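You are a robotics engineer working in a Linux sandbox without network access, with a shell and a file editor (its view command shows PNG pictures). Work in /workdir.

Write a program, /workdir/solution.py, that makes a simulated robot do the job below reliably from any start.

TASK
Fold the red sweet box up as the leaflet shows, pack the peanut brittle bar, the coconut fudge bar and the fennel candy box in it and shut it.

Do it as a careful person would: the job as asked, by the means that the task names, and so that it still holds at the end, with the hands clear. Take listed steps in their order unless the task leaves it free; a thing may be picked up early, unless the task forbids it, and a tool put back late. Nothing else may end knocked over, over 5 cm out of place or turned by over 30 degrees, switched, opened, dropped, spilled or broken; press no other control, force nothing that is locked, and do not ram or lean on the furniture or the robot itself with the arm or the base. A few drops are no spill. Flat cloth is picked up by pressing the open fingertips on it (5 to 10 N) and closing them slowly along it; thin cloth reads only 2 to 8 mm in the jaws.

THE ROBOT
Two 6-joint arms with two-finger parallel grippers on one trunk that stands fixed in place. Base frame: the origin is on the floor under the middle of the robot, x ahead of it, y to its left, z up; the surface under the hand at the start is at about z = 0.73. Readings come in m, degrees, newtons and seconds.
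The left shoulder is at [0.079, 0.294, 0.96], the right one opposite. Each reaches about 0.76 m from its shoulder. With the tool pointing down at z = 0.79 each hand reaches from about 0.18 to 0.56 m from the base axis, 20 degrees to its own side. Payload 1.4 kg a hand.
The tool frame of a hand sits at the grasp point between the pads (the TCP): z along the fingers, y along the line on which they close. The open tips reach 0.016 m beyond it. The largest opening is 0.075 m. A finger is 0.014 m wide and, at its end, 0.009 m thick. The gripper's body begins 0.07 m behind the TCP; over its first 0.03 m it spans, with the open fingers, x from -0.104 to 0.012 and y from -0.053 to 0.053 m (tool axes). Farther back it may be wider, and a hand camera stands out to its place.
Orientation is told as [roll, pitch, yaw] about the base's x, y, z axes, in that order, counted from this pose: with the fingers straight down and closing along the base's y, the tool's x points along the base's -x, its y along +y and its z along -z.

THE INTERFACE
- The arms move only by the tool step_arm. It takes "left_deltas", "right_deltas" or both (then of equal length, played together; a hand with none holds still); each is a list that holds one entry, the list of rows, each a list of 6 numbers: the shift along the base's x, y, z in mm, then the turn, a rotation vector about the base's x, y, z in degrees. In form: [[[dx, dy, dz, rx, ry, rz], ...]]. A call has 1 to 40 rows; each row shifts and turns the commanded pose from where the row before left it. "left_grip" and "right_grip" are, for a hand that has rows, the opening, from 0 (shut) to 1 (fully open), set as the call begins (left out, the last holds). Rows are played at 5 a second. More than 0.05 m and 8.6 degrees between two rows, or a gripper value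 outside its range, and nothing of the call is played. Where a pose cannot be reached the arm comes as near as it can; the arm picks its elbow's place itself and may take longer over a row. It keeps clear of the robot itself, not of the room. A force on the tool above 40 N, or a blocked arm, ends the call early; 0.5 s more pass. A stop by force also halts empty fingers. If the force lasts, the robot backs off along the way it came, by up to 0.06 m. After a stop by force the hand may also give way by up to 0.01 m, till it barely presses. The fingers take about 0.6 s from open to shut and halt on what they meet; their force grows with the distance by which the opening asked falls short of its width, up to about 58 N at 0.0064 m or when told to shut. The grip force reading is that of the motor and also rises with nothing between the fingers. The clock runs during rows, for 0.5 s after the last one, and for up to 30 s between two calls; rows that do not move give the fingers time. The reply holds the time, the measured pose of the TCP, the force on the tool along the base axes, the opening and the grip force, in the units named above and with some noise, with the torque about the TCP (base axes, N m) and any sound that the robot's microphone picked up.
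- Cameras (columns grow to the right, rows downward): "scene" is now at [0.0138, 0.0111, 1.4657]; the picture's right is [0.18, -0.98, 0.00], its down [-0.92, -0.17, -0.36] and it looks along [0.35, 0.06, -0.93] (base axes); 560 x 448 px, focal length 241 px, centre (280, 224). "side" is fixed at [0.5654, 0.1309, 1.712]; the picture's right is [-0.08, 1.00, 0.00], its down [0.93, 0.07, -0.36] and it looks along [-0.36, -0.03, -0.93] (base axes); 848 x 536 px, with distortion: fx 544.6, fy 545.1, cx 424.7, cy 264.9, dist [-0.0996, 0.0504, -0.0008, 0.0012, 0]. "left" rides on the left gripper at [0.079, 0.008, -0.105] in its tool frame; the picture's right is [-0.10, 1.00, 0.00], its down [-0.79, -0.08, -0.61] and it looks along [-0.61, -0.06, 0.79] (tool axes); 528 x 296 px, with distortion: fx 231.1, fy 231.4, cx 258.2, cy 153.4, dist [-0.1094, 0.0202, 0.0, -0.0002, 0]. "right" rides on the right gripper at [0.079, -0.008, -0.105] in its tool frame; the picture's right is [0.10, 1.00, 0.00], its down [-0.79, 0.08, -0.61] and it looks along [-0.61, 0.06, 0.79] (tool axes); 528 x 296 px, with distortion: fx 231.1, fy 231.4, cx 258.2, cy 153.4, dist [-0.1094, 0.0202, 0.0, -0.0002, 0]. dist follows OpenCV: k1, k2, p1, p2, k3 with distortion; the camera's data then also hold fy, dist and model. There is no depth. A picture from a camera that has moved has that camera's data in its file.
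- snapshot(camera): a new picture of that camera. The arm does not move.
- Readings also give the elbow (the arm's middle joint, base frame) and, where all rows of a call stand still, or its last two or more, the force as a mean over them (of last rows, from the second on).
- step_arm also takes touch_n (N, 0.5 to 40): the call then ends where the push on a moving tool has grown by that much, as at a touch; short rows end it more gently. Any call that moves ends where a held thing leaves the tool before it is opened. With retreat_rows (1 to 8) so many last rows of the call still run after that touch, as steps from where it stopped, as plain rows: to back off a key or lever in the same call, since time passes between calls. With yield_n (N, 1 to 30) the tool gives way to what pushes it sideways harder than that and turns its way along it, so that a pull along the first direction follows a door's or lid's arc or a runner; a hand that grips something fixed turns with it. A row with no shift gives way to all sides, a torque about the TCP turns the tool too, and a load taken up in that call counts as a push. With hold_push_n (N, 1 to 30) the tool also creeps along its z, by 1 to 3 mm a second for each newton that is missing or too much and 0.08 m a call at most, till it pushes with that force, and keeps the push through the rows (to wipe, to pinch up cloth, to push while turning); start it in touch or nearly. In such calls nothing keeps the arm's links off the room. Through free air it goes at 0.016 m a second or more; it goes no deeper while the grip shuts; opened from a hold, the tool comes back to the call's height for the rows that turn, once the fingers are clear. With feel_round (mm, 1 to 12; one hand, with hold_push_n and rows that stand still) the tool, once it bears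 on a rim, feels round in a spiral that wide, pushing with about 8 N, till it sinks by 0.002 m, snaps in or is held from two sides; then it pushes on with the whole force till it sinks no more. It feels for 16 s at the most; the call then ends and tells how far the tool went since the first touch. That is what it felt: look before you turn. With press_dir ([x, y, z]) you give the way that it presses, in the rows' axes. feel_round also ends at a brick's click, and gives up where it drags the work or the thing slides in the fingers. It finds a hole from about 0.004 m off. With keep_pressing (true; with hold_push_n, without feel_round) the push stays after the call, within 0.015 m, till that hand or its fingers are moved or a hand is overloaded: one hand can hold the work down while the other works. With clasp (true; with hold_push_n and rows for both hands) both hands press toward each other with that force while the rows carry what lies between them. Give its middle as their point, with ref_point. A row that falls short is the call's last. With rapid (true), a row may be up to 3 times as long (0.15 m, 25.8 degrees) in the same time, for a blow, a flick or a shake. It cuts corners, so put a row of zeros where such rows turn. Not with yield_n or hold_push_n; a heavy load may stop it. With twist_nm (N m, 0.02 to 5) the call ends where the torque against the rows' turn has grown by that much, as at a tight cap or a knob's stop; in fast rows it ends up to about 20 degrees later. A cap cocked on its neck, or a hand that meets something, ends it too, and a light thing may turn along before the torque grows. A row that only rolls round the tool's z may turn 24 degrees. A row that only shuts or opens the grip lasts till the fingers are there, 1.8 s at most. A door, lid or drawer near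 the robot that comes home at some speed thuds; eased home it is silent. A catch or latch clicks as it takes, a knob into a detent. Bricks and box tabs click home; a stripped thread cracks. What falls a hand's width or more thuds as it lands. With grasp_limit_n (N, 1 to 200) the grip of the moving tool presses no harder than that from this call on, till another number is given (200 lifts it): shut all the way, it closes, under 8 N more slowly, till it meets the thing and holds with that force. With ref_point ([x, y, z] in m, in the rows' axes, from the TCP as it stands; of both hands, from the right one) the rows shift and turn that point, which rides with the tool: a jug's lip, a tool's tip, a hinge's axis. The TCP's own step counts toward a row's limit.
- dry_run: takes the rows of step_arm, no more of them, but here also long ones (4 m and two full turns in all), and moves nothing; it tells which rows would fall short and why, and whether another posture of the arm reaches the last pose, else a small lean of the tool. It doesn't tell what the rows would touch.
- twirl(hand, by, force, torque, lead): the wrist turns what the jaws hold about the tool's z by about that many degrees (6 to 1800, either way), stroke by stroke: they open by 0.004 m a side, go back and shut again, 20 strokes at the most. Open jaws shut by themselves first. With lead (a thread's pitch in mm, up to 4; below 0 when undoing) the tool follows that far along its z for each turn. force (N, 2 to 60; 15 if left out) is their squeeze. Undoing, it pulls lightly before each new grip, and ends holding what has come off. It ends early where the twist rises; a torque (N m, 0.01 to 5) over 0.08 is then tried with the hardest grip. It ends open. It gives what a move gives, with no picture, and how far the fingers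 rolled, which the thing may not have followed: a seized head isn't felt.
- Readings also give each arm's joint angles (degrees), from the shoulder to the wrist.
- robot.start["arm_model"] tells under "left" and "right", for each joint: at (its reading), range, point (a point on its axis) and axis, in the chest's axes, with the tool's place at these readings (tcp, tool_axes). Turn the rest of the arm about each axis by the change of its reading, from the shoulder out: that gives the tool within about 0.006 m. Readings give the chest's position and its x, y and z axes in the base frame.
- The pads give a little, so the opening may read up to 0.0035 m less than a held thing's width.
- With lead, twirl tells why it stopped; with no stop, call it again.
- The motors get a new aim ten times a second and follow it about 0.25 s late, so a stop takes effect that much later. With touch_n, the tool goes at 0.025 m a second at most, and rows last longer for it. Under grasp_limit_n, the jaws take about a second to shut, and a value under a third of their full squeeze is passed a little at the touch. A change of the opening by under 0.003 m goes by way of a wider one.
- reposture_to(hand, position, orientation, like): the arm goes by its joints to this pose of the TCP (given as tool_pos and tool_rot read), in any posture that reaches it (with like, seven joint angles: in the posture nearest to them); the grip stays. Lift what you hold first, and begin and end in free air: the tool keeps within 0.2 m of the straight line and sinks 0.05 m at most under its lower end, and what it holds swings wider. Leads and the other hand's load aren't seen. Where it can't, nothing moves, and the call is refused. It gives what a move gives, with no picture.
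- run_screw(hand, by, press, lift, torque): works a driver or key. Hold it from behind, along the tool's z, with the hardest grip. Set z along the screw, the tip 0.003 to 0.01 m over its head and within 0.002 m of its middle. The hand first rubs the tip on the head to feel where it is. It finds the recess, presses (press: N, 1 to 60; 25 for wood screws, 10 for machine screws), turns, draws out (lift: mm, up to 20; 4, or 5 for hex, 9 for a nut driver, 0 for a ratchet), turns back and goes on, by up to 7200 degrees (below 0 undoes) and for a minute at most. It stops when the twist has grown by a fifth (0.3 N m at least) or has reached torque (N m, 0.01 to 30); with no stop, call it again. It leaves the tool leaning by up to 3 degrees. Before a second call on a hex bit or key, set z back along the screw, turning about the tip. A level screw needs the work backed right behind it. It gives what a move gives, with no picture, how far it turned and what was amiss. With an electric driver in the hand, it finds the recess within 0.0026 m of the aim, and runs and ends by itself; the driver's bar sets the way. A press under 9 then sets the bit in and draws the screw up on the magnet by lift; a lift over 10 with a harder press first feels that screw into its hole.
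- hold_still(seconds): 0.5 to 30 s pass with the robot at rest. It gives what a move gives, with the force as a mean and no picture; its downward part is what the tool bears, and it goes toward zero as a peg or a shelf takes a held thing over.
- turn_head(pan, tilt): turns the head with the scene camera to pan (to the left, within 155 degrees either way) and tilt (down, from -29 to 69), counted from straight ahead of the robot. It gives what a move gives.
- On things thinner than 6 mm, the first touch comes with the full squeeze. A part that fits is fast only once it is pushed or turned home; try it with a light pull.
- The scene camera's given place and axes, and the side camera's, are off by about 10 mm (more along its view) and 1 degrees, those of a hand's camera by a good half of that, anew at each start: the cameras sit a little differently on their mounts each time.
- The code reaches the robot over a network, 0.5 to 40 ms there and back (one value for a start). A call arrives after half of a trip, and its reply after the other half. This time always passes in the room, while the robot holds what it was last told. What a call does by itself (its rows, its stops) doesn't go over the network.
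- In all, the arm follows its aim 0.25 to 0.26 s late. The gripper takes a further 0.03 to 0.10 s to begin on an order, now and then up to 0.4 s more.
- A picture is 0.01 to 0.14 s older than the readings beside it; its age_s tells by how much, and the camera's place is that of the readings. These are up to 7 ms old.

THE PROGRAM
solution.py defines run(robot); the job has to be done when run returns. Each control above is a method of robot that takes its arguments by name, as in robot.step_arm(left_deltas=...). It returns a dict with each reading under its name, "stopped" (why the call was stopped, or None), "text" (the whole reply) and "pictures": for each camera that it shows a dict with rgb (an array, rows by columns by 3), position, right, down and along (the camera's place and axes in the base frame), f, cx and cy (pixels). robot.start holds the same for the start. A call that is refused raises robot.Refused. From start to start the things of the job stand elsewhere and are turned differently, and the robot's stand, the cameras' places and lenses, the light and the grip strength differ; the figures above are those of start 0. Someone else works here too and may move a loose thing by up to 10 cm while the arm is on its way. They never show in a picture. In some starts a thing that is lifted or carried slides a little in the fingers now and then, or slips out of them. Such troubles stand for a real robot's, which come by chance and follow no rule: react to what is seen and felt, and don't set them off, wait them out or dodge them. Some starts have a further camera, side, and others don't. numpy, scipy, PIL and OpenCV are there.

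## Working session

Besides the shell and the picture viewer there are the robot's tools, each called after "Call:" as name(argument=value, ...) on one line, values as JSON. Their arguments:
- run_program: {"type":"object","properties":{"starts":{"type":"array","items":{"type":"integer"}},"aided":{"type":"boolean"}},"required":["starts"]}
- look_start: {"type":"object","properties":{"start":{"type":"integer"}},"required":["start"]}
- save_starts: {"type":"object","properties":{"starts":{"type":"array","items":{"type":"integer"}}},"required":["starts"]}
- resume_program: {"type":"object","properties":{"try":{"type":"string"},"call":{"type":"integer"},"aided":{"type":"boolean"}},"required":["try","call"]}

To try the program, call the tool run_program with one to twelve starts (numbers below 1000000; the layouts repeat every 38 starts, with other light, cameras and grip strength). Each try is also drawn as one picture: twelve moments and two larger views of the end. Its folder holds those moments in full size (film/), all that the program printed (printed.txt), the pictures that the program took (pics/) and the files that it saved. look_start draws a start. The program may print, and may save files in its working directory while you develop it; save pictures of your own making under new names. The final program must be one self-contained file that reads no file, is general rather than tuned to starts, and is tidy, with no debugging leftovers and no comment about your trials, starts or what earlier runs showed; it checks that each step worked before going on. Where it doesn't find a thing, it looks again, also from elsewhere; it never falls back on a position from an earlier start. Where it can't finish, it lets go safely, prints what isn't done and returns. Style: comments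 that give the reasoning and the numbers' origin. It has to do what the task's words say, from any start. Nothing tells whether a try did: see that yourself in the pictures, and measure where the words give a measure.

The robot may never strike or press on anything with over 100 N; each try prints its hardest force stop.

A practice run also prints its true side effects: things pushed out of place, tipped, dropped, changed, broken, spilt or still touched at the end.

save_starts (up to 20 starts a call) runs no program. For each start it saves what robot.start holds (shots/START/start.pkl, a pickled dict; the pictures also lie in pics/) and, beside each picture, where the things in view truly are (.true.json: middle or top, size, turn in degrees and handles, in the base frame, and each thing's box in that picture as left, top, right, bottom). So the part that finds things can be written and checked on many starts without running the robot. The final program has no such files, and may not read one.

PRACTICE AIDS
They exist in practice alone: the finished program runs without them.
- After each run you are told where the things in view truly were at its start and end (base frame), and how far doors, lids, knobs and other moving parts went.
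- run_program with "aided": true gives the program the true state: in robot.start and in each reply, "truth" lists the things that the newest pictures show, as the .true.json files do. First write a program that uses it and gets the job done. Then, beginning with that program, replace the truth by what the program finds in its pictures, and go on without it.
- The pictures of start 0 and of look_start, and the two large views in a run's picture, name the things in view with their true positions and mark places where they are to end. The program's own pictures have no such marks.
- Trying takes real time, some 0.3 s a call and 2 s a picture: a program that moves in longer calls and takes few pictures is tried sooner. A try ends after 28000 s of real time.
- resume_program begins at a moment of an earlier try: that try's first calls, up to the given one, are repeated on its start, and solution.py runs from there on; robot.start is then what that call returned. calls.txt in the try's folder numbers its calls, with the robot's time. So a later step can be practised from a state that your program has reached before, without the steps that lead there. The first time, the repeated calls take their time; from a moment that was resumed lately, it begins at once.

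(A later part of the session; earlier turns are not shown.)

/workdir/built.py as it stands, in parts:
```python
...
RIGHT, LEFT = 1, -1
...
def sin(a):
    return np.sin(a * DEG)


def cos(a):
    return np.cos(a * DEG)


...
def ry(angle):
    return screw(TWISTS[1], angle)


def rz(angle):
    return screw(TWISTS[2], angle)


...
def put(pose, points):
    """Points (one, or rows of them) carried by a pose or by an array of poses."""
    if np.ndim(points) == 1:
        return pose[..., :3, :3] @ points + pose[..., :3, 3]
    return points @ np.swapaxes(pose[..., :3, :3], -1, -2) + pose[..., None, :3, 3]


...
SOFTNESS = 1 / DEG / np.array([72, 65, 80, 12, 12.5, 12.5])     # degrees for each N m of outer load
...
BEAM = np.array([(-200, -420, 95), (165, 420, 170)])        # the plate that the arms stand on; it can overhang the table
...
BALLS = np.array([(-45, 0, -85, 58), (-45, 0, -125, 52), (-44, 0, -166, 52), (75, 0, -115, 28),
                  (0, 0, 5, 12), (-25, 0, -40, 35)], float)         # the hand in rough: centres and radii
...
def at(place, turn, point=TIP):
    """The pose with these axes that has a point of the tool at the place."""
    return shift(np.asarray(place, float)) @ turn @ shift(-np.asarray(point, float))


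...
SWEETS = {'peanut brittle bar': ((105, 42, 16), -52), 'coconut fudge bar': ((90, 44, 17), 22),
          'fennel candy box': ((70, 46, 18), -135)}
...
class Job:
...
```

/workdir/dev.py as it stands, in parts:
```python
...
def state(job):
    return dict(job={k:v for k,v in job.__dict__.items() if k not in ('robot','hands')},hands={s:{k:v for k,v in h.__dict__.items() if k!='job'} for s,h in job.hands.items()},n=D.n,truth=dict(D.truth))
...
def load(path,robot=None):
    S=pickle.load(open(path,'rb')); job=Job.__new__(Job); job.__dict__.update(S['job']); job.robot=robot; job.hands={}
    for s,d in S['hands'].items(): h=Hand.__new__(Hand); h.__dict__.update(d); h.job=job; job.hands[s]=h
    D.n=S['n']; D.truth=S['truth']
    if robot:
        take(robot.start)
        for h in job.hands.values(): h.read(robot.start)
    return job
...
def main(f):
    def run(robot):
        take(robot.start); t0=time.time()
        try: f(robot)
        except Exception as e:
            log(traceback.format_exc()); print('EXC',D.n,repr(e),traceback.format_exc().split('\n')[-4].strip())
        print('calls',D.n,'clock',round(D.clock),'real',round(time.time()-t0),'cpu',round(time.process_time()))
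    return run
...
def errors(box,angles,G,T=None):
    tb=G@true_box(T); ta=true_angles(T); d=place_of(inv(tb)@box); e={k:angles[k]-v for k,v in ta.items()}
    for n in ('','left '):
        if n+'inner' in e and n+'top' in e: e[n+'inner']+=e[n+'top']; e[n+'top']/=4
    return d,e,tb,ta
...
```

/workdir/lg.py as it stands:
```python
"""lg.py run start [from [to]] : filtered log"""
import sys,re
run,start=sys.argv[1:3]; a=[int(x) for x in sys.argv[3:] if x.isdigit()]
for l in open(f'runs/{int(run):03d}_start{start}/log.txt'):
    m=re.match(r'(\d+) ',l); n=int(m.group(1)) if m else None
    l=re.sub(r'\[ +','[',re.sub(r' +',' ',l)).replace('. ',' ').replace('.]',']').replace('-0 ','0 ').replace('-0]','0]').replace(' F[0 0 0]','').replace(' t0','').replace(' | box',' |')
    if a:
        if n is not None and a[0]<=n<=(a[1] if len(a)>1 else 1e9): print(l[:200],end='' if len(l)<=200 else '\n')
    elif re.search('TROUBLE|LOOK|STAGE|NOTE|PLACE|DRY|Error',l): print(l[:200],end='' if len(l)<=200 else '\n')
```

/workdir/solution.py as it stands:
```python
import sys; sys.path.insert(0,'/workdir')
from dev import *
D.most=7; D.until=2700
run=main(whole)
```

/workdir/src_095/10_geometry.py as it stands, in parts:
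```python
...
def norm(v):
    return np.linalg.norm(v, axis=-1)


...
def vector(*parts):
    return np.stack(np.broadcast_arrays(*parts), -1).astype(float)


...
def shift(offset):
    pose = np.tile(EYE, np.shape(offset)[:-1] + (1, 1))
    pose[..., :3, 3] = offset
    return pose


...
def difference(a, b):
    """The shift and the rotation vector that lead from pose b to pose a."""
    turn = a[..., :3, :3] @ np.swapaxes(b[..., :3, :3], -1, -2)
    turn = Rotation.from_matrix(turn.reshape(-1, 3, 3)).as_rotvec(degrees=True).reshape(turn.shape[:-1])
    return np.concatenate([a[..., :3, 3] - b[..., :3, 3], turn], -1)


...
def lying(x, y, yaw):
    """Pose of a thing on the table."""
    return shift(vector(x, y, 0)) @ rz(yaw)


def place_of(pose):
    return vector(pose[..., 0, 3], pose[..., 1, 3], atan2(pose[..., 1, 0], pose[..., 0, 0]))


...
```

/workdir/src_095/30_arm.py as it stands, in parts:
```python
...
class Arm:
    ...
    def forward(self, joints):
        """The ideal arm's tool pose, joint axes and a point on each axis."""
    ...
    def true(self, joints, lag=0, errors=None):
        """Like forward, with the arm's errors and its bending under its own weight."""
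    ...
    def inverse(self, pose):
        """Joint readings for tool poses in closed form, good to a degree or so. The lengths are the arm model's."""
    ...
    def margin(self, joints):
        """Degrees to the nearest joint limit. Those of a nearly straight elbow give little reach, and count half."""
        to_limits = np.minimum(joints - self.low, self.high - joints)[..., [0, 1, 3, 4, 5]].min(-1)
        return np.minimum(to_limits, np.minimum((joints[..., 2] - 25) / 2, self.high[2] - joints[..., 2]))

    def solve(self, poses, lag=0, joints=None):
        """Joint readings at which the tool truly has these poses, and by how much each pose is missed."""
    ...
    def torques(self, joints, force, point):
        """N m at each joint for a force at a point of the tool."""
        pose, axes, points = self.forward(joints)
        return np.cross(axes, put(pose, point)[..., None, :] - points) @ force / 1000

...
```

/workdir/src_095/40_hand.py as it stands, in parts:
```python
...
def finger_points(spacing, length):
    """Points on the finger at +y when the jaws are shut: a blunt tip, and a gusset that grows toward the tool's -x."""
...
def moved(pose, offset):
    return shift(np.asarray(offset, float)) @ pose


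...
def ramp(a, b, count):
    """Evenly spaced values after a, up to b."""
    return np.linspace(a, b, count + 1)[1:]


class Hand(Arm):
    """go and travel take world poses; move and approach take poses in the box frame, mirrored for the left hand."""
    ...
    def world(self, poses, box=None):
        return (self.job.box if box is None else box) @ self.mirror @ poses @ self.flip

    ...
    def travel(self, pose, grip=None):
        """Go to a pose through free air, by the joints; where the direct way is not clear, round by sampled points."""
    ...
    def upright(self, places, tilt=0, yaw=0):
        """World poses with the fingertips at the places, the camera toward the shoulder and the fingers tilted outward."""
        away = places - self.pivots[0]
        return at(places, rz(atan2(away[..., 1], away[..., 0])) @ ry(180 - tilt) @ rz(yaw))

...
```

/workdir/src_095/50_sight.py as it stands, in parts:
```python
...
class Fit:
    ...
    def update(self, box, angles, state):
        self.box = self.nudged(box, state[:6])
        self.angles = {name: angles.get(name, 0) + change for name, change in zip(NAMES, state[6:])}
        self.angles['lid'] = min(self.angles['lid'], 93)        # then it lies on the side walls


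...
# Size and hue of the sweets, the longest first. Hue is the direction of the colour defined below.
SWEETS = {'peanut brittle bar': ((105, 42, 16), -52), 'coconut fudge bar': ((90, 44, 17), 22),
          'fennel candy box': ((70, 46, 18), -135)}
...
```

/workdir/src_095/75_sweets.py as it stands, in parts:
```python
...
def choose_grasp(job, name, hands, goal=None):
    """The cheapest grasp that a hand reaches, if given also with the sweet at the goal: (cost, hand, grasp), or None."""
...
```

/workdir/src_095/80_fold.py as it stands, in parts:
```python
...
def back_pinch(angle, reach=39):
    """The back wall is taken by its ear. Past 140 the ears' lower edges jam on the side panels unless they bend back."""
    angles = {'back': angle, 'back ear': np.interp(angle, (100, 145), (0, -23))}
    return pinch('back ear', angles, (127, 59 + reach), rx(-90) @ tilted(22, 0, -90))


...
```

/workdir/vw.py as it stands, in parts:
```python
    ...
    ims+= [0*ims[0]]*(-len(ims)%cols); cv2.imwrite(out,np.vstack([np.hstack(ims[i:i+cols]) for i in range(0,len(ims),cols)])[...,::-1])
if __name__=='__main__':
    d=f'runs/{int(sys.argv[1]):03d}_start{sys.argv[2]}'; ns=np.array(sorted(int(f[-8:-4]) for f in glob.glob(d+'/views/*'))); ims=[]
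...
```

```bash
cd /workdir; python3 lg.py 95 34 240 285 | grep -v "travel:" | cut -c1-150 | head -32; echo; python3 lg.py 95 3 | sed -n '/pack(peanut/,$p' | cut -c1-190 | head -30
```

```text
240 395s carry:1569 l [112 -175 47] err[-2 10 2][3 1 1] F[0 0 -2] w2.5 front=86 |[-64.3 -112.8 1.3]
241 396s carry:1572 l [49 -59 48] err[0 1 2][0 1 0] F[0 0 -2] w2.5 front=90 |[-0.6 -0.1 0.3]
242 396s arrange:1621 l [50 -58 48] err[0 2 3][0 1 0] F[0 0 -8] w2.5 |[-0.6 -0.1 0.3]
245 402s LOOK 1v 125 0.88 0.000 cpu0.1 [308.1 -169.1 -30.8] err [-0.5 -1 0 ] {} 
248 406s LOOK 2v 213 0.84 0.000 cpu0.2 [308.1 -169.1 -31.1] err [-0.1 -0.8 0.2] {} 
251 408s LOOK 3v 352 0.84 0.003 cpu0.3 [308.1 -169.1 -31.1] err [-0.4 -0.8 0.2] {} 
251 408s PLACE [315 -180 6] right [12]
255 424s scoop:1958 r [126 90 27] err[-1 -3 -1][0 0 0] w49.8 |[0.4 0.8 -0.1]
256 426s scoop:1959 r [126 87 26] err[-1 0 -3][1 0 0] w17.8 back=28 backear=12 |[0.4 0.8 -0.1]
257 427s shut_jaws:1457 r [128 85 29] err[1 -1 0][0 0 0] w1.5 front=92 back=44 backear=0 |[-0.1 1.6 0.2] t1
258 429s bend:1452 r [127 61 38] err[0 2 -2][0 0 -1] F[0 0 -5] w1.5 |[-0.1 1.6 0.5] t1
259 430s retreat:695 l [50 -56 47] err[1 3 2][0 1 0] w2.5 |[-0.1 1.6 0.5] t1
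260 432s retreat:696 l [49 -57 44] err[0 2 -1][0 0 0] w26.5 front=89 |[0.4 0.8 -0.1]
261 433s retreat:700 l [86 -57 96] err[2 2 0][0 0 0] w26.5 back=90 |[0.4 0.8 -0.3]
264 439s overfold:1994 r [127 58 39] err[0 -1 -2][0 0 0] F[0 0 -3] w1.5 |[-1.3 -0.2 -0.2] t1
265 442s carry:1569 r [75 126 36] err[2 -10 -5][-3 -1 0] F[0 0 -3] w1.5 back=87 backear=-12 |[-12.9 11.5 23.8]
266 443s carry:1572 r [124 57 36] err[-3 -2 -4][-1 0 0] F[0 0 -3] w1.5 back=89 |[-13.2 18.6 -12.8]
267 445s bend:1452 r [123 43 35] err[-4 -3 -2][-1 1 -1] F[0 0 -5] w1.5 back=118 backear=-9 |[-4.5 -4.4 0.2] t1
268 447s NOTE {'right hand out of reach, approached as far as the arm can': "row 8 (row 8: the arm would meet the robot's body; short by 0.004 m and 4
269 448s PRINT trouble: the right hand fell short
269 448s TROUBLE OutOfReach('the right hand fell short') ['counted:128', 'fold_back:2035', 'overfold:1997', 'bend:1452', 'move:591', 'go:563']
270 448s retreat:695 r [119 31 35] err[-2 2 6][0 2 0] w1.7 back=143 backear=-15 Lbackear=-15 base=3 |[-7 -9.2 2.2] t3
271 450s retreat:696 r [120 32 33] err[-1 3 4][1 0 0] w25.7 back=109 backear=3 wing=1 Lbackear=-1 base=0 |[-10.4 -12.8 -1.8]
272 451s retreat:700 r [132 13 85] err[3 2 1][0 0 0] w25.6 back=73 backear=-4 |[-8.7 -26 -4.8]
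281 471s LOOK 2v 350 0.97 0.001 cpu12.6 [277.1 -170.1 0.9] err [0.5 -0.5 0.3] {} 
281 471s TRY fold_back() 4
281 471s PLACE [300 -200 -6] right [12]
281 471s PRINT trouble: neither hand can carry the box
281 471s TROUBLE OutOfReach('neither hand can carry the box') ['counted:128', 'fold_back:2030', 'arrange:1618', 'bring:1608']

784 1562s STAGE pack(peanutbrittlebar)
784 1562s PLACE [405 -20 -6] left [12]
794 1582s LOOK 1v 163 0.74 0.002 cpu0.1 [402.1 -25.7 -7.1] err [2.1 -0.8 -0.1] {} 
801 1598s NOTE {'left hand out of reach, approached as far as the arm can': "row 1 (row 1: the arm would meet the robot's body; short by 0.024 m and 1.0 degrees)"}
802 1598s TROUBLE OutOfReach('the left hand fell short') ['counted:128', 'pack:1858', 'transfer:1772', 'go:563']
810 1608s LOOK 1v 180 0.72 0.003 cpu1.9 [402.1 -25.7 -7.1] err [0.3 1.4 0.1] {} 
810 1608s PLACE [405 20 -6] left [12]
825 1635s LOOK 1v 189 0.82 0.001 cpu0.1 [407.2 20.3 -7.1] err [-0.6 0.9 0.4] {} 
836 1651s DRY right hand would fall short: row 20 (row 20: the arm would meet the robot's body; short by 0.009 m and 1.0 degrees; no clear posture reaches the last 
837 1651s DRY right hand would fall short: row 20 (row 20: the arm would meet the robot's body; short by 0.01 m and 1.0 degrees; no clear posture reaches the last p
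838 1651s DRY right hand would fall short: row 21 (row 21: the arm would meet the robot's body; short by 0.009 m and 1.0 degrees; no clear posture reaches the last 
839 1651s DRY right hand would fall short: row 20 (row 20: the arm would meet the robot's body; short by 0.01 m and 1.0 degrees; no clear posture reaches the last p
840 1651s DRY right hand would fall short: row 20 (row 20: the arm would meet the robot's body; short by 0.009 m and 1.0 degrees; no clear posture reaches the last 
841 1651s DRY right hand would fall short: row 21 (row 21: the arm would meet the robot's body; short by 0.01 m and 1.0 degrees; no clear posture reaches the last p
842 1651s DRY right hand would fall short: row 21 (row 21: the arm would meet the robot's body; short by 0.009 m and 1.0 degrees; no clear posture reaches the last 
843 1651s DRY right hand would fall short: row 21 (row 21: the arm would meet the robot's body; short by 0.011 m and 1.0 degrees; no clear posture reaches the last 
844 1651s DRY right hand would fall short: row 24 (row 24: the arm would meet the robot's body; short by 0.01 m and 1.0 degrees; no clear posture reaches the last p
845 1651s DRY right hand would fall short: row 20 (row 20: the arm would meet the robot's body; short by 0.009 m and 1.0 degrees; no clear posture reaches the last 
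846 1651s DRY right hand would fall short: row 21 (row 21: the arm would meet the robot's body; short by 0.009 m and 1.0 degrees; no clear posture reaches the last 
847 1651s DRY right hand would fall short: row 21 (row 21: the arm would meet the robot's body; short by 0.01 m and 1.0 degrees; no clear posture reaches the last p
847 1651s TROUBLE OutOfReach('the right hand finds no clear way') ['counted:128', 'pack:1855', 'set_aside:1820', 'transfer:1766', 'travel:674']
852 1659s LOOK 1v 202 0.80 0.000 cpu0.1 [407.2 20.3 -7.1] err [-0.4 3.4 0.5] {} 
852 1659s PLACE [390 0 0] left [12]
867 1684s LOOK 1v 176 0.84 0.006 cpu0.1 [392.1 -1.7 -0.1] err [0.1 0.9 0.1] {} 
878 1700s DRY right hand would fall short: row 20 (row 20: the arm would meet the robot's body; short by 0.009 m and 1.0 degrees; no clear posture reaches the last 
879 1700s DRY right hand would fall short: row 21 (row 21: the arm would meet the robot's body; short by 0.009 m and 1.0 degrees; no clear posture reaches the last 
880 1700s DRY right hand would fall short: row 21 (row 21: the arm would meet the robot's body; short by 0.01 m and 1.0 degrees; no clear posture reaches the last p
881 1700s DRY right hand would fall short: row 21 (row 21: the arm would meet the robot's body; short by 0.009 m and 1.0 degrees; no clear posture reaches the last 
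882 1700s DRY right hand would fall short: row 21 (row 21: the arm would meet the robot's body; short by 0.01 m and 1.0 degrees; no clear posture reaches the last p
883 1700s DRY right hand would fall short: row 21 (row 21: the arm would meet the robot's body; short by 0.01 m and 1.0 degrees; no clear posture reaches the last p
```

```bash
cd /workdir; ls runs/095_start3/st | tail -4; cat > t62.py <<'E'
from dev import *
def beam(h,poses):
    c,r=put(poses,BALLS[:,:3]),BALLS[:,3]; b=np.maximum(BEAM[0]-c,c-BEAM[1]); return norm(np.maximum(b,0))+np.minimum(b.max(-1),0)-r
job=load(sorted(glob.glob('runs/095_start3/st/*.pkl'))[-1]); n='peanut brittle bar'; print(place_of(job.sweets[n]))
for s,h in job.hands.items():
    print(h.name,h.errors[:9])
    for g in ([None] if s==RIGHT else [job.box@shift(vector(0,-4,4))@rz(t) for t in (0,180)]):
        c=choose_grasp(job,n,[h],g)
        if c:
            for up in (0,25,70):
                p=moved(job.sweets[n]@c[2],up*Z); j=h.solve(p)[0]; print(round(c[0]),up,p[:3,2].round(2),p[:3,0].round(2),beam(h,p),beam(h,h.forward(j)[0]))
for st,f,pl in ((7,'0279',(297,-138,6-90)),(34,'0279',(305,-180,6-90))):
    job=load(sorted(glob.glob(f'runs/095_start{st}/st/*.pkl'))[-1]); h=job.hands[RIGHT]; print(h.errors[:9])
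    p=h.world(back_pinch(156),lying(*pl)); j=h.solve(p)[0]; j2=j+SOFTNESS*h.torques(j,-9*Z,45*Z); print(beam(h,p),beam(h,h.forward(j)[0]),beam(h,h.forward(j2)[0]))
E
OMP_NUM_THREADS=1 python3 t62.py; grep -n "" runs/090_start*/printed.txt | head -30 | cut -c1-200; ls runs | grep 090
```

```text
0762.pkl
0784.pkl
0810.pkl
0852.pkl
[206.3  87.1  75.1]
right [-0.1  0.   0.4  2.2  0.  -0.9 -0.7 -1.4 -2.3]
47 0 [-0.1  0.  -1. ] [-0.3 -1.  -0. ] [ 6.7 17.4 23.9  9.4 76.6 28.6] [ 9.2 19.5 27.1  9.9 74.6 28.4]
47 25 [-0.1  0.  -1. ] [-0.3 -1.  -0. ] [ 6.7 17.4 33.1  9.4 55.8 19.9] [ 9.4 20.1 37.8 10.1 54.7 22.2]
47 70 [-0.1  0.  -1. ] [-0.3 -1.  -0. ] [ 7.1 31.4 62.2 24.2 31.2 19.3] [11.  37.2 68.3 24.9 34.  22.5]
left [-0.1  0.4  0.4  2.3 -2.5 -4.9  0.7  1.4 -1.1]
62 0 [-0.2 -0.3 -0.9] [-0.2 -0.9  0.3] [12.8 26.3 34.3 24.2 76.2 36.9] [21.  32.7 39.  38.8 86.6 47.3]
62 25 [-0.2 -0.3 -0.9] [-0.2 -0.9  0.3] [12.4 26.3 36.1 25.3 55.5 25.2] [20.5 32.8 40.7 39.4 67.8 36.7]
62 70 [-0.2 -0.3 -0.9] [-0.2 -0.9  0.3] [12.4 30.  54.7 48.3 32.  22.4] [20.8 36.2 58.6 57.5 47.3 34. ]
54 0 [-0.1 -0.4 -0.9] [-0.2 -0.9  0.4] [ 7.2 15.1 19.3 10.  78.9 38.1] [15.5 21.6 24.2 25.  88.4 47.8]
54 25 [-0.1 -0.4 -0.9] [-0.2 -0.9  0.4] [ 4.7 15.1 19.5 11.3 57.8 23.8] [13.2 21.8 24.6 25.8 69.2 35.1]
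54 70 [-0.1 -0.4 -0.9] [-0.2 -0.9  0.4] [ 4.7 16.4 35.6 38.9 31.7 18.2] [13.4 23.2 39.8 47.5 47.1 30.1]
[-0.1  0.2  0.5 -0.3 -0.5  0.2 -4.  -1.1 -1.2]
[ 66.6  42.7  11.4   6.7 164.  114.9] [ 74.1  50.1  18.9  14.6 171.7 122.6] [ 60.9  36.9   8.4   7.2 163.4 111.7]
[-0.   0.   0.  -1.3  0.1  0.4  4.4 -0.2 -0.9]
[ 74.6  50.7  19.4  14.4 171.5 122.8] [ 69.   45.3  14.5   8.5 165.7 117.1] [ 58.9  35.2   6.5   4.4 160.8 109.3]
1:{'stopped': None, 'text': 'every row is in reach', 'every row is in reach': '', 'pictures': {}}
2:{'stopped': None, 'text': "right hand would fall short: row 2, 3 (row 2: the arm would meet the robot's body; short by 0.063 m and 0.0 degrees; another posture of the arm reaches the last pose)", 'r
3:343 100.08460426330566
4:calls 1 clock 2 real 102 cpu 4
090_start3
```

```bash
cd /workdir; ls runs/090_start3; cat runs/090_start3/solution.py | head -50
```

```text
calls.txt
dry.pkl
film
film.png
log.txt
pics
printed.txt
solution.py
import sys; sys.path.insert(0,'/workdir')
from dev import *
def f(robot):
    job=Job(robot); R,L=job.hands[RIGHT],job.hands[LEFT]
    L.travel(L.upright(vector(290,340,215)))
    r=robot.dry_run(right_deltas=[[[0,0,20,0,0,0]]]); print({k:v for k,v in r.items()})
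    r=robot.dry_run(right_deltas=[[[-100,0,-50,0,0,0],[-100,0,-80,0,0,0],[200,0,130,0,0,0]]]); print({k:v for k,v in r.items()})
    rng=np.random.default_rng(0); out=[]; t=time.time()
    while len(out)<500 and time.time()-t<100:
        q=rng.uniform(np.maximum(R.low+3,(-180,-90,25,-90,0,-120)),R.high-3); P=R.forward(q)[0]; p=P[:3,3]
        if not(100<p[0]<500 and -400<p[1]<250 and 0<p[2]<350 and P[2,2]<-.3): continue
        if R.elbow_room(P)<-25 and rng.random()<.9: continue
        path=ramp(R.joints,q,30); C=np.concatenate([[R.command],R.forward(path)[0]])
        r=robot.dry_run(right_deltas=[difference(C[1:],C[:-1]).tolist()])
        out.append((path,r))
    pickle.dump((out,state(job)),open('dry.pkl','wb')); print(len(out),time.time()-t)
run=main(f)
```

```bash
cd /workdir; cp solution.py solution_dev.py; cat > solution.py <<'E'
import sys; sys.path.insert(0,'/workdir')
from dev import *
def beam(poses):
    c,r=put(poses,BALLS[:,:3]),BALLS[:,3]; b=np.maximum(BEAM[0]-c,c-BEAM[1]); return (norm(np.maximum(b,0))+np.minimum(b.max(-1),0)-r).min(-1)
def f(robot):
    job=Job(robot); R,L=job.hands[RIGHT],job.hands[LEFT]
    L.travel(L.upright(vector(290,340,215))); R.travel(R.upright(vector(380,-150,230)))
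    R.errors=np.zeros(18)
    rng=np.random.default_rng(0); out=[]; t=time.time()
    while len(out)<900 and time.time()-t<270:
        turn=rz(rng.uniform(0,360))@ry(180-65*np.sqrt(rng.random()))@rz(rng.uniform(0,360))
        xs=np.arange(460,100,-3.); P=at(vector(xs,rng.uniform(-450,150),rng.choice([rng.uniform(0,70),rng.uniform(0,260)])),turn)
        b=beam(P); i=np.argmax(b<48)
        if i==0: continue
        P=P[i:i+28]; q=R.inverse(P)
        if R.margin(q).min()<2: continue
        path=np.vstack([ramp(R.joints,R.inverse(moved(P[0],(40,0,30))),8),q]); C=np.concatenate([[R.command],R.forward(path)[0]])
        r=robot.dry_run(right_deltas=[difference(C[1:],C[:-1]).tolist()])
        out.append((path,r['text']))
    pickle.dump((out,state(job)),open('dry.pkl','wb')); print(len(out),time.time()-t)
run=main(f)
E
```

```text
(no output)
```

Call:
run_program(starts=[3], aided=true)

```text
start 3: the program ran to its end; ended at 21 s after 380 calls; force stops 0; side effects: none; picture: runs/096_start3/film.png
truly, at the start (base frame, m): red sweet box middle [0.414, -0.085, 0.731], turned -94.0 degrees; peanut brittle bar middle [0.222, 0.152, 0.738], turned 72.0 degrees; red sweet box inside top [0.418, -0.085, 0.733], turned -94.0 degrees; coconut fudge bar middle [0.377, 0.342, 0.738], turned -89.0 degrees; fennel candy box middle [0.375, 0.215, 0.739], turned -135.0 degrees; red sweet box front wall middle [0.323, -0.079, 0.731], turned to 0.0 degrees (shut 90.0, open 0.0); red sweet box right front ear middle [0.316, -0.195, 0.731], turned to -0.0 degrees (shut 90.0, open 0.0); red sweet box left front ear middle [0.332, 0.037, 0.731], turned to -0.0 degrees (shut 90.0, open 0.0); red sweet box right outer wall middle [0.405, -0.211,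 0.731], turned to -0.0 degrees (shut 90.0, open 0.0); red sweet box left outer wall middle [0.422, 0.041, 0.731], turned to -0.0 degrees (shut 90.0, open 0.0); red sweet box right wall top middle [0.403, -0.246, 0.731], turned to 0.0 degrees (shut 90.0, open 0.0); red sweet box back wall middle [0.505, -0.091, 0.731], turned to -0.0 degrees (shut 90.0, open 0.0); red sweet box left wall top middle [0.425, 0.077, 0.731], turned to 0.0 degrees (shut 90.0, open 0.0); red sweet box right inner wall middle [0.4, -0.282, 0.731], turned to 0.0 degrees (shut 90.0, open 0.0); red sweet box right back ear middle [0.496, -0.207, 0.731], turned to 0.0 degrees (shut 90.0, open 0.0); red sweet box left back ear middle [0.512, 0.025, 0.731], turned to 0.0 degrees (shut 90.0, open 0.0)
truly, at the end (base frame, m): red sweet box middle [0.414, -0.085, 0.731], turned -94.0 degrees; peanut brittle bar middle [0.222, 0.152, 0.738], turned 72.0 degrees; red sweet box inside top [0.418, -0.085, 0.733], turned -94.0 degrees; coconut fudge bar middle [0.377, 0.342, 0.738], turned -89.0 degrees; fennel candy box middle [0.375, 0.215, 0.739], turned -135.0 degrees; red sweet box right outer wall middle [0.405, -0.211, 0.731], turned to -0.0 degrees (shut 90.0, open 0.0); red sweet box right front ear middle [0.316, -0.195, 0.731], turned to -0.0 degrees (shut 90.0, open 0.0); red sweet box right wall top middle [0.403, -0.246, 0.731], turned to 0.0 degrees (shut 90.0, open 0.0); red sweet box front wall middle [0.323, -0.079, 0.731], turned to 0.0 degrees (shut 90.0, open 0.0); red sweet box right back ear middle [0.496, -0.207, 0.731], turned to 0.0 degrees (shut 90.0, open 0.0); red sweet box right inner wall middle [0.4, -0.282, 0.731], turned to 0.0 degrees (shut 90.0, open 0.0); red sweet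 box back wall middle [0.505, -0.091, 0.731], turned to -0.0 degrees (shut 90.0, open 0.0); red sweet box left outer wall middle [0.422, 0.041, 0.731], turned to -0.0 degrees (shut 90.0, open 0.0); red sweet box left front ear middle [0.332, 0.037, 0.731], turned to -0.0 degrees (shut 90.0, open 0.0); red sweet box right lid wing middle [0.588, -0.203, 0.731], turned to 0.0 degrees (shut 90.0, open 0.0); red sweet box lid middle [0.595, -0.097, 0.731], turned to -0.0 degrees (shut 90.0, open 0.0)
truly, parts that move: red sweet box front wall turns from 90 (shut) to 0 (open) degrees: 0 at the start, 0 to 0 on the way, 0 at the end; red sweet box right front ear turns from 90 (shut) to 0 (open) degrees: -0 at the start, -0 to -0 on the way, -0 at the end; red sweet box left front ear turns from 90 (shut) to 0 (open) degrees: -0 at the start, -0 to -0 on the way, -0 at the end; red sweet box right outer wall turns from 90 (shut) to 0 (open) degrees: -0 at the start, -0 to -0 on the way, -0 at the end; red sweet box left outer wall turns from 90 (shut) to 0 (open) degrees: -0 at the start, -0 to -0 on the way, -0 at the end; red sweet box right wall top turns from 90 (shut) to 0 (open) degrees: 0 at the start, 0 to 0 on the way, 0 at the end; red sweet box back wall turns from 90 (shut) to 0 (open) degrees: -0 at the start, -0 to -0 on the way, -0 at the end; red sweet box left wall top turns from 90 (shut) to 0 (open) degrees: 0 at the start, 0 to 0 on the way, 0 at the end
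376 270.2957441806793
calls 4 clock 4 real 276 cpu 4
```

```bash
cd /workdir; cp solution_dev.py solution.py; cat > t63.py <<'E'
from dev import *
import re
out,S=pickle.load(open('runs/096_start3/dry.pkl','rb')); R=Hand.__new__(Hand); R.__dict__.update(S['hands'][RIGHT])
def each(poses,balls=BALLS,beam=BEAM):
    c,r=put(poses,balls[:,:3]),balls[:,3]; b=np.maximum(beam[0]-c,c-beam[1]); return norm(np.maximum(b,0))+np.minimum(b.max(-1),0)-r
P=[];Q=[];free=[];other=0
for path,t in out:
    m=re.search(r'\(row (\d+): ([^;]*); short by ([\d.]+) m',t)
    if not m: free.append(R.forward(path[-1])[0]); continue
    k=int(m.group(1))-1
    if 'body' not in m.group(2) or k<9: other+=1; continue
    P.append(R.forward((path[k]+path[k-1])/2)[0]); Q.append((path[k]+path[k-1])/2)
P=np.array(P); Q=np.array(Q); free=np.array(free)
if __name__=='__main__':
    print(len(P),len(free),other); E=each(P); print(np.percentile(E.min(1),[0,5,25,50,75,95,100]))
    for k in range(6): s=E.argmin(1)==k; print(k,s.sum(),np.percentile(E[s,k],[0,25,50,75,100]) if s.any() else '')
    for i in np.argsort(-E.min(1))[:14]: print(P[i,:3,3].round(),P[i,:3,2].round(2),P[i,:3,0].round(2),E[i].round(),Q[i].round())
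E
OMP_NUM_THREADS=1 python3 t63.py
```

```text
264 81 31
[-33.6 -23.5 -10.    2.2  20.   34.6  45.4]
0 79 [-21.8   6.   16.9  24.3  42.8]
1 0 
2 48 [-31.3 -19.1 -11.3  -0.7  26.4]
3 105 [-33.6 -13.9  -4.6   4.5  41.2]
4 21 [-23.3  15.1  26.4  32.7  45.4]
5 11 [-2.  31.4 34.3 38.8 40.8]
[108. -13. 231.] [ 0.5  0.3 -0.8] [ 0.  -0.9 -0.4] [ 87. 125. 157.  96.  45.  67.] [ 98.  -3. 117.  48. 124.   8.]
[ 188. -217.   13.] [-0.7  0.1 -0.7] [-0.2  0.9  0.3] [ 43.  71. 101.  69.  75.  50.] [  6.  51. 122.  54.  81.  75.]
[ 241. -252.  168.] [ 0.5  0.1 -0.9] [-0.8  0.3 -0.4] [ 60.  86. 114.  41.  66.  55.] [  5. -37. 151.  39.  86.  24.]
[ 188. -279.   42.] [-0.7 -0.2 -0.7] [-0.4 -0.6  0.7] [ 49.  81. 110.  47.  47.  41.] [ 17.  51. 117.  61.  89. -29.]
[ 189. -244.   24.] [-0.8  0.2 -0.6] [-0.2 -1.  -0.1] [ 42.  78. 111.  75.  64.  39.] [ 13.  50. 118.  64.  67. -83.]
[ 212. -431.   49.] [-0.2  0.5 -0.9] [0.2 0.9 0.4] [46. 72. 92. 58. 57. 39.] [-55.  38. 118.  54.  83.  44.]
[ 174. -442.   25.] [-0.2  0.7 -0.7] [-0.9 -0.3  0.1] [41. 71. 98. 92. 64. 38.] [-50.  49. 111.  63.  77. -71.]
[188. -24.  24.] [-0.7  0.  -0.7] [-0.2 -1.   0.1] [ 37.  70. 100.  68.  64.  38.] [ 51.  62.  82.  69.  54. -38.]
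[ 209. -435.   82.] [ 0.   0.8 -0.6] [0.1 0.6 0.8] [ 59.  96. 129.  65.  36.  40.] [-65.  55. 102.  77.  68.  21.]
[ 206. -149.   70.] [-0.6 -0.3 -0.8] [-0.4  0.9 -0. ] [ 49.  77. 103.  47.  36.  39.] [ 31.  35. 115.  67.  87.  97.]
[208. -27.  71.] [-0.7  0.2 -0.7] [-0.2 -1.  -0.1] [ 50.  82. 110.  72.  36.  39.] [ 46.  46.  94.  62.  52. -40.]
[ 133. -435.   25.] [-0.4  0.6 -0.7] [-0.7  0.2  0.7] [35. 61. 89. 37. 63. 39.] [-54.  55. 111.  61.  91. -27.]
[209. -35.  64.] [-0.6  0.1 -0.8] [-0.1 -1.  -0.1] [39. 67. 94. 71. 42. 35.] [ 49.  43.  98.  57.  60. -40.]
[ 144. -177.  221.] [-0.2  0.4 -0.9] [-0.4  0.8  0.5] [ 49.  91. 129. 160.  35.  40.] [  8. -26. 140.  76.  64.  72.]
```

```bash
cd /workdir; cat > t64.py <<'E'
from t63 import *
np.set_printoptions(precision=1)
def model(p,poses):
    beam=np.array([(-200,-p[3],p[1]),(p[0],p[3],p[2])]); balls=np.c_[p[4::3],0*p[4::3],p[5::3],p[6::3]]
    return each(poses,balls,beam)
best=None; rng=np.random.default_rng(0)
for K in (3,4,5,6):
  best=None
  for it in range(25):
    b=np.array([(0,0,40),(-45,-85,58),(-44,-166,52),(75,-115,28),(-25,-40,50),(-45,-125,52)],float)[:K]+rng.normal(0,15,(K,3))
    p0=np.r_[165,95,170,420,b.ravel()]
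    f=least_squares(lambda p:np.r_[model(p,P).min(1),np.minimum(model(p,free).min(1),0),(p[:4]-p0[:4])*.3,(p-p0)*.01],p0,loss='soft_l1',f_scale=2,max_nfev=40)
    if best is None or f.cost<best.cost: best=f
  p=best.x; E=model(p,P); print(K,best.cost,p[:4],p[4:].reshape(-1,3).tolist() and p[4:].reshape(-1,3).round().tolist(),np.bincount(E.argmin(1)),np.percentile(E.min(1),[0,5,25,50,75,95,100]))
E
OMP_NUM_THREADS=1 python3 t64.py
```

```text
3 2968.808884685636 [130.5  87.  108.  410.2] [[-38.0, -51.0, 108.0], [84.0, -121.0, 48.0], [-52.0, -167.0, 77.0]] [169  69  26] [-18.5 -11.2  -3.6   0.3   5.2  13.7  69.8]
4 2523.0451285619292 [149.7  78.7 116.8 416.9] [[-26.0, -26.0, 74.0], [-44.0, -65.0, 87.0], [-45.0, -176.0, 52.0], [82.0, -121.0, 31.0]] [84 95 15 70] [-26.2 -10.2  -3.    0.2   3.7   9.5  74.7]
5 2446.412403838648 [157.5  74.4 124.9 419. ] [[-25.0, -29.0, 66.0], [-53.0, -64.0, 75.0], [-47.0, -177.0, 42.0], [82.0, -122.0, 21.0], [-30.0, -60.0, 74.0]] [78 61 17 69 39] [-27.7  -9.8  -2.6   0.3   3.7   9.4  75.9]
6 2324.1354028721453 [162.4  73.5 127.2 419.7] [[-24.0, -290.0, 26.0], [-54.0, -64.0, 69.0], [231.0, 97.0, -16.0], [80.0, -122.0, 18.0], [-47.0, -174.0, 38.0], [-29.0, -44.0, 69.0]] [  2  59   9  67  17 110] [-20.8  -9.8  -2.7   0.2   4.   10.9  78.4]
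```

```bash
cd /workdir; cat > t65.py <<'E'
from t63 import *
np.set_printoptions(precision=1)
keep=(np.abs(P[:,1,3]+150)<300); 
def sd(c,beam): b=np.maximum(beam[0]-c,c-beam[1]); return norm(np.maximum(b,0))+np.minimum(b.max(-1),0)
def parts(p):
    x0,x1,y,z0,z1=p[9:14]
    g=np.linspace(0,1,7); U=vector(*np.meshgrid(g,g,g[::3])).reshape(-1,3); U=U[((U==0)|(U==1)).any(1)]
    f=finger_points(14,70)+Y*37.5
    a=np.arange(0,360,20)
    return [np.vstack([f,f*(1,-1,1)]),vector(x0,-y,z0)+U*(x1-x0,2*y,z1-z0),vector(-44,0,np.linspace(-100,p[14],6)),vector(p[15],0,p[16])[None]]
def model(p,poses):
    beam=np.array([(-200,-p[3],p[1]),(p[0],p[3],p[2])])
    return np.stack([sd(put(poses,q),beam).min(-1)-m for q,m in zip(parts(p),p[4:8])],-1)
rng=np.random.default_rng(0); best=None
for it in range(8):
    p0=np.r_[150,85,115,420,20,20,50,35,0,-104,12,53,-100,-70,-166,80,-120]+rng.normal(0,6,17)
    f=least_squares(lambda p:np.r_[model(p,P).min(1),np.minimum(model(p,free).min(1),0),(p-p0)*.05],p0,loss='soft_l1',f_scale=2,max_nfev=25)
    if best is None or f.cost<best.cost: best=f
p=best.x; E=model(p,P); print(best.cost,p,np.bincount(E.argmin(1)),np.percentile(E.min(1),[0,5,25,50,75,95,100]),np.sort(model(p,free).min(1))[:8])
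for i in np.argsort(-np.abs(E.min(1)))[:14]: print(P[i,:3,3].round(),P[i,:3,2].round(2),P[i,:3,0].round(2),E[i].round(),Q[i].round())
E
OMP_NUM_THREADS=1 python3 t65.py
```

```text
1797.7351413632496 [ 198.4   20.6  171.   462.8  -36.8  -28.3   -7.8  -25.4   -4.4  -90.7   -0.    52.9  -70.5  -44.6 -189.1   87.9 -123.2] [ 70 106  19  69] [-10.3  -5.9  -2.1  -0.2   2.5  10.8  72.5] [-9.7 -2.9 -0.9 -0.5 -0.2  0.   0.1  0.1]
[ 283. -336.  232.] [ 0.8 -0.2 -0.5] [-0.5 -0.2 -0.8] [115. 113. 155.  72.] [  6. -60. 158.  22. 109.  -8.]
[ 144. -177.  221.] [-0.2  0.4 -0.9] [-0.4  0.8  0.5] [ 68.  76. 126. 225.] [  8. -26. 140.  76.  64.  72.]
[108. -13. 231.] [ 0.5  0.3 -0.8] [ 0.  -0.9 -0.4] [ 60.  98. 164. 150.] [ 98.  -3. 117.  48. 124.   8.]
[ 241. -252.  168.] [ 0.5  0.1 -0.9] [-0.8  0.3 -0.4] [ 51.  53. 116.  96.] [  5. -37. 151.  39.  86.  24.]
[ 335. -361.   25.] [ 0.6 -0.6 -0.5] [-0.1 -0.7  0.8] [88. 81. 37. 86.] [ 22.  56. 157. -63. 144. -98.]
[ 394. -125.   10.] [ 0.8 -0.1 -0.6] [ 0.4 -0.6  0.7] [139. 128.  30. 153.] [  51.   55.  139.  -54.  134. -106.]
[ 240. -307.  169.] [ 0.5  0.2 -0.8] [-0.6  0.8 -0.1] [ 29.  30.  91. 112.] [-37. -33. 154.  39.  58.  23.]
[ 225. -265.  229.] [ 0.5  0.6 -0.6] [0.2 0.5 0.8] [ 63.  28.  85. 223.] [-55. -23. 155.  69.  36.  55.]
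[ 167. -290.  181.] [-0.2 -0.7 -0.7] [-0.6  0.7 -0.5] [ 28.  51. 110.  83.] [ 30.  -3. 133.  84. 120.  95.]
[ 242. -308.  230.] [ 0.4 -0.8 -0.5] [ 0.6 -0.2  0.8] [ 60.  27.  84. 220.] [ 55.  -4. 145.  77. 139. -73.]
[297. 121.  38.] [ 0.1  0.8 -0.5] [ 1.  -0.2  0. ] [ 58.  24.  34. 192.] [  60.   48.  133.  -59.   73. -103.]
[ 167. -179.  197.] [ 0.   0.7 -0.7] [-0.2  0.7  0.7] [ 39.  13.  73. 198.] [-14. -26. 156.  62.  46.  59.]
[ 258. -213.   81.] [ 0.2 -0.6 -0.8] [-0.6  0.6 -0.6] [37. 35. 78. 12.] [ 40.  18. 130.  52. 126.  96.]
[294.   8.  62.] [ 0.5 -0.  -0.8] [ 0.4 -0.9  0.3] [28. 11. 15. 94.] [ 70.  38. 110.  22. 120. -51.]
```

```bash
cd /workdir; cat > t66.py <<'E'
from t63 import *
np.set_printoptions(precision=1)
keep=~((np.abs(P[:,1,3]+290)<130)&(P[:,2,3]>150))&(Q[:,2]<150); P=P[keep]; Q=Q[keep]; print(len(P))
def sd(c,beam): b=np.maximum(beam[0]-c,c-beam[1]); return norm(np.maximum(b,0))+np.minimum(b.max(-1),0)
def model(p,poses):
    beam=np.array([(-200,-p[3],p[1]),(p[0],p[3],p[2])]); out=[]
    for c in p[4:].reshape(-1,7):
        pts=np.linspace(c[:3],c[3:6],6); pts=np.vstack([pts,pts*(1,-1,1)]); out.append(sd(put(poses,pts),beam).min(-1)-c[6])
    return np.stack(out,-1)
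rng=np.random.default_rng(0)
for C in ([(-30,0,0,-45,0,-90,60),(-44,0,-100,-44,0,-180,50),(80,0,-120,40,0,-120,30)],
          [(-10,30,0,-45,30,-90,40),(-70,25,-50,-70,25,-90,50),(-44,0,-100,-44,0,-180,50),(80,0,-120,40,0,-120,30)]):
  best=None
  for it in range(8):
    p0=np.r_[150,85,115,420,np.ravel(C)]; p1=p0+rng.normal(0,8,len(p0))
    f=least_squares(lambda p:np.r_[model(p,P).min(1),np.minimum(model(p,free).min(1),0),(p-p0)*.04,(p[:1]-150)],p1,loss='soft_l1',f_scale=1,max_nfev=30)
    if best is None or f.cost<best.cost: best=f
  p=best.x; E=model(p,P); print(best.cost,p[:4],'\n',p[4:].reshape(-1,7),np.bincount(E.argmin(1)),np.percentile(E.min(1),[0,5,25,50,75,95,100]),np.sort(model(p,free).min(1))[:8])
for i in np.argsort(-np.abs(E.min(1)))[:8]: print(P[i,:3,3].round(),P[i,:3,2].round(2),P[i,:3,0].round(2),E[i].round(),Q[i].round())
E
OMP_NUM_THREADS=1 python3 t66.py
```

```text
204
516.2098370794718 [145.6  75.  115.4 418.6] 
 [[ -10.2   31.9   -7.7  -10.2  -40.9  -59.8   42.8]
 [ -72.   -38.1  -58.2  -50.1    6.6 -179.5   49.7]
 [  89.9   -0.  -118.7   49.7    7.1 -126.1   27.6]] [100  60  44] [-14.3  -6.1  -2.1   0.1   1.8   5.2  67.6] [-5.7 -2.3 -1.7 -0.8 -0.2 -0.1  0.4  1.3]
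450.7359054702483 [147.1  72.7 116.8 420.9] 
 [[  -5.4   37.4    4.2   -3.8   51.   -59.1   30.5]
 [ -75.3   41.5  -52.8  -70.7   27.6 -103.8   41.9]
 [ -42.8    5.9  -87.2  -50.    -8.  -181.5   45.9]
 [  89.    -0.  -119.3   37.1    3.5 -114.7   26.6]] [102  49  10  43] [-9.3 -5.3 -1.7 -0.   1.7  5.  64.7] [-3.1 -1.2 -1.   0.1  0.6  0.7  0.7  1.1]
[108. -13. 231.] [ 0.5  0.3 -0.8] [ 0.  -0.9 -0.4] [ 65. 123. 151. 149.] [ 98.  -3. 117.  48. 124.   8.]
[ 394. -125.   10.] [ 0.8 -0.1 -0.6] [ 0.4 -0.6  0.7] [155.  98.  28. 139.] [  51.   55.  139.  -54.  134. -106.]
[297. 121.  38.] [ 0.1  0.8 -0.5] [ 1.  -0.2  0. ] [109.  21.  27. 142.] [  60.   48.  133.  -59.   73. -103.]
[ 258. -213.   81.] [ 0.2 -0.6 -0.8] [-0.6  0.6 -0.6] [38. 88. 85. 11.] [ 40.  18. 130.  52. 126.  96.]
[289. -84.  61.] [ 0.5 -0.2 -0.9] [-0.6  0.7 -0.4] [51. 84. 80. 11.] [ 50.  15. 136.  16. 118.  96.]
[ 149. -443.  124.] [-0.3 -0.2 -0.9] [-0.8  0.5  0.2] [-9. 63. 60. 93.] [-37.   3. 138.  48. 110.  -5.]
[ 223. -172.   84.] [-0.3  0.2 -0.9] [ 0.3 -0.9 -0.3] [  9.  16.  58. 108.] [ 33.   8. 137.  43.  69. -81.]
[ 250. -125.   17.] [-0.1  0.9 -0.5] [-0.8  0.2  0.5] [ 76. 124. 101.   8.] [  5.  50. 141. -11.  29.  35.]
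```

```bash
cd /workdir; cat > t67.py <<'E'
from dev import *
for s in range(38):
    T={}
    for f in glob.glob(f'shots/{s}/**/*.true.json',recursive=True):
        J=json.load(open(f)); J=J if isinstance(J,list) else J.get('things',J)
        for t in J: T[t['name']]=t
    l=T.get('leaflet'); b=T['red sweet box']; a=l['yaw']+90 if l else 0; t=vector(-sin(a),cos(a))
    print(s,'box',np.rint(np.array(b['centre'][:2])*1000),b['yaw']+90,'| leaf',a,'wall t',round(np.array(l['centre'][:2])@t*1000+210) if l else None,'|',' '.join(f"{np.rint(np.array(T[n]['centre'][:2])*1000).astype(int)}{int(T[n]['yaw']%180)}" for n in SWEETS if n in T))
E
OMP_NUM_THREADS=1 python3 t67.py | sed 's/\. / /g; s/\.\]/]/; s/  */ /g'; python3 - <<'E'
import pickle
S=pickle.load(open('/workdir/shots/0/start.pkl','rb')); print(S['arm_model']['right']['range'])
E
```

```text
0 box [ 247 -122] -10.0 | leaf 2.0 wall t 456 | [206 163]96 [420 113]124 [379 225]109
1 box [456 -69] 14.0 | leaf 0 wall t None | [261 199]75 [339 389]79 [439 285]40
2 box [505 -52] 249.0 | leaf 0 wall t None | [349 366]146 [272 193]66 [436 214]123
3 box [414 -85] -4.0 | leaf 0 wall t None | [222 152]72 [377 342]91 [375 215]45
4 box [ 403 -138] 1.0 | leaf 2.0 wall t 429 | [308 374]151 [289 129]59 [478 231]145
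5 box [ 512 -105] 232.0 | leaf 0 wall t None | [492 216]178 [337 238]80 [318 126]65
6 box [ 402 -125] -2.0 | leaf 0 wall t None | [309 160]79 [414 204]21 [538 208]126
7 box [ 343 -135] -1.0 | leaf 0 wall t None | [203 191]33 [346 244]168 [417 146]170
8 box [ 321 -199] 19.0 | leaf -3.0 wall t 468 | [262 305]60 [265 110]99 [393 89]148
9 box [312 -24] -13.0 | leaf 0 wall t None | [349 370]1 [375 249]128 [477 155]179
10 box [ 431 -156] -54.0 | leaf 0 wall t None | [542 280]39 [462 151]154 [372 57]179
11 box [453 -64] -52.0 | leaf 0 wall t None | [550 183]100 [390 297]84 [354 189]141
12 box [436 49] -31.0 | leaf 0 wall t None | [407 450]22 [398 278]0 [527 331]124
13 box [ 435 -162] -14.0 | leaf 0 wall t None | [354 420]77 [488 166]13 [345 150]67
14 box [ 410 -115] 6.0 | leaf 0 wall t None | [358 211]171 [449 366]0 [485 216]179
15 box [ 394 -178] -21.0 | leaf 0 wall t None | [336 118]120 [312 346]44 [424 242]156
16 box [456 156] 44.0 | leaf 43.0 wall t 366 | [291 381]9 [228 497]135 [454 404]89
17 box [ 245 -218] -24.0 | leaf -1.0 wall t 479 | [264 109]169 [261 292]135 [369 167]80
18 box [ 356 -171] -30.0 | leaf -6.0 wall t 526 | [268 302]75 [267 169]51 [382 156]67
19 box [317 -93] -13.0 | leaf -5.0 wall t 526 | [324 267]98 [315 374]20 [460 127]134
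20 box [ 444 -146] 3.0 | leaf 0.0 wall t 515 | [378 353]159 [240 274]48 [280 82]91
21 box [ 300 -134] -13.0 | leaf 0 wall t None | [227 296]143 [391 133]146 [354 319]103
22 box [444 160] 30.0 | leaf 46.0 wall t 311 | [255 281]128 [234 476]177 [427 433]157
23 box [423 -38] 230.0 | leaf 0 wall t None | [302 228]75 [418 206]40 [541 126]113
24 box [ 355 -199] -9.0 | leaf 0 wall t None | [247 108]0 [408 137]66 [300 302]78
25 box [ 342 -135] -8.0 | leaf 0.0 wall t 465 | [292 246]41 [424 168]126 [529 174]152
26 box [ 446 -172] -27.0 | leaf 0 wall t None | [496 246]90 [623 54]17 [385 83]30
27 box [ 411 -138] -19.0 | leaf 0 wall t None | [473 325]162 [377 281]93 [525 228]10
28 box [ 311 -212] 235.0 | leaf 0 wall t None | [482 38]17 [561 132]156 [566 -27]131
29 box [ 422 -118] -4.0 | leaf 0 wall t None | [376 279]91 [517 198]84 [589 71]132
30 box [ 321 -125] -15.0 | leaf 0 wall t None | [390 217]142 [514 274]44 [498 118]114
31 box [ 321 -170] -52.0 | leaf 0 wall t None | [ 554 -147]176 [441 83]27 [644 14]101
32 box [ 330 -122] -28.0 | leaf 0 wall t None | [329 147]38 [455 272]69 [442 161]31
33 box [ 365 -169] 0.0 | leaf 0 wall t None | [238 175]135 [355 248]115 [454 126]105
34 box [ 357 -248] -40.0 | leaf 0 wall t None | [554 152]41 [472 6]157 [643 44]167
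35 box [ 249 -147] 2.0 | leaf 0 wall t None | [268 307]127 [386 229]60 [346 90]38
36 box [ 453 -186] -21.0 | leaf 0 wall t None | [400 227]3 [508 149]22 [574 288]82
37 box [399 -80] 6.0 | leaf 0 wall t None | [466 299]29 [385 192]8 [536 144]111
[[-148.0, 173.0], [-88.0, 118.0], [0.0, 0.0], [2.0, 175.0], [-88.0, 88.0], [2.0, 178.0], [-118.0, 118.0]]
```

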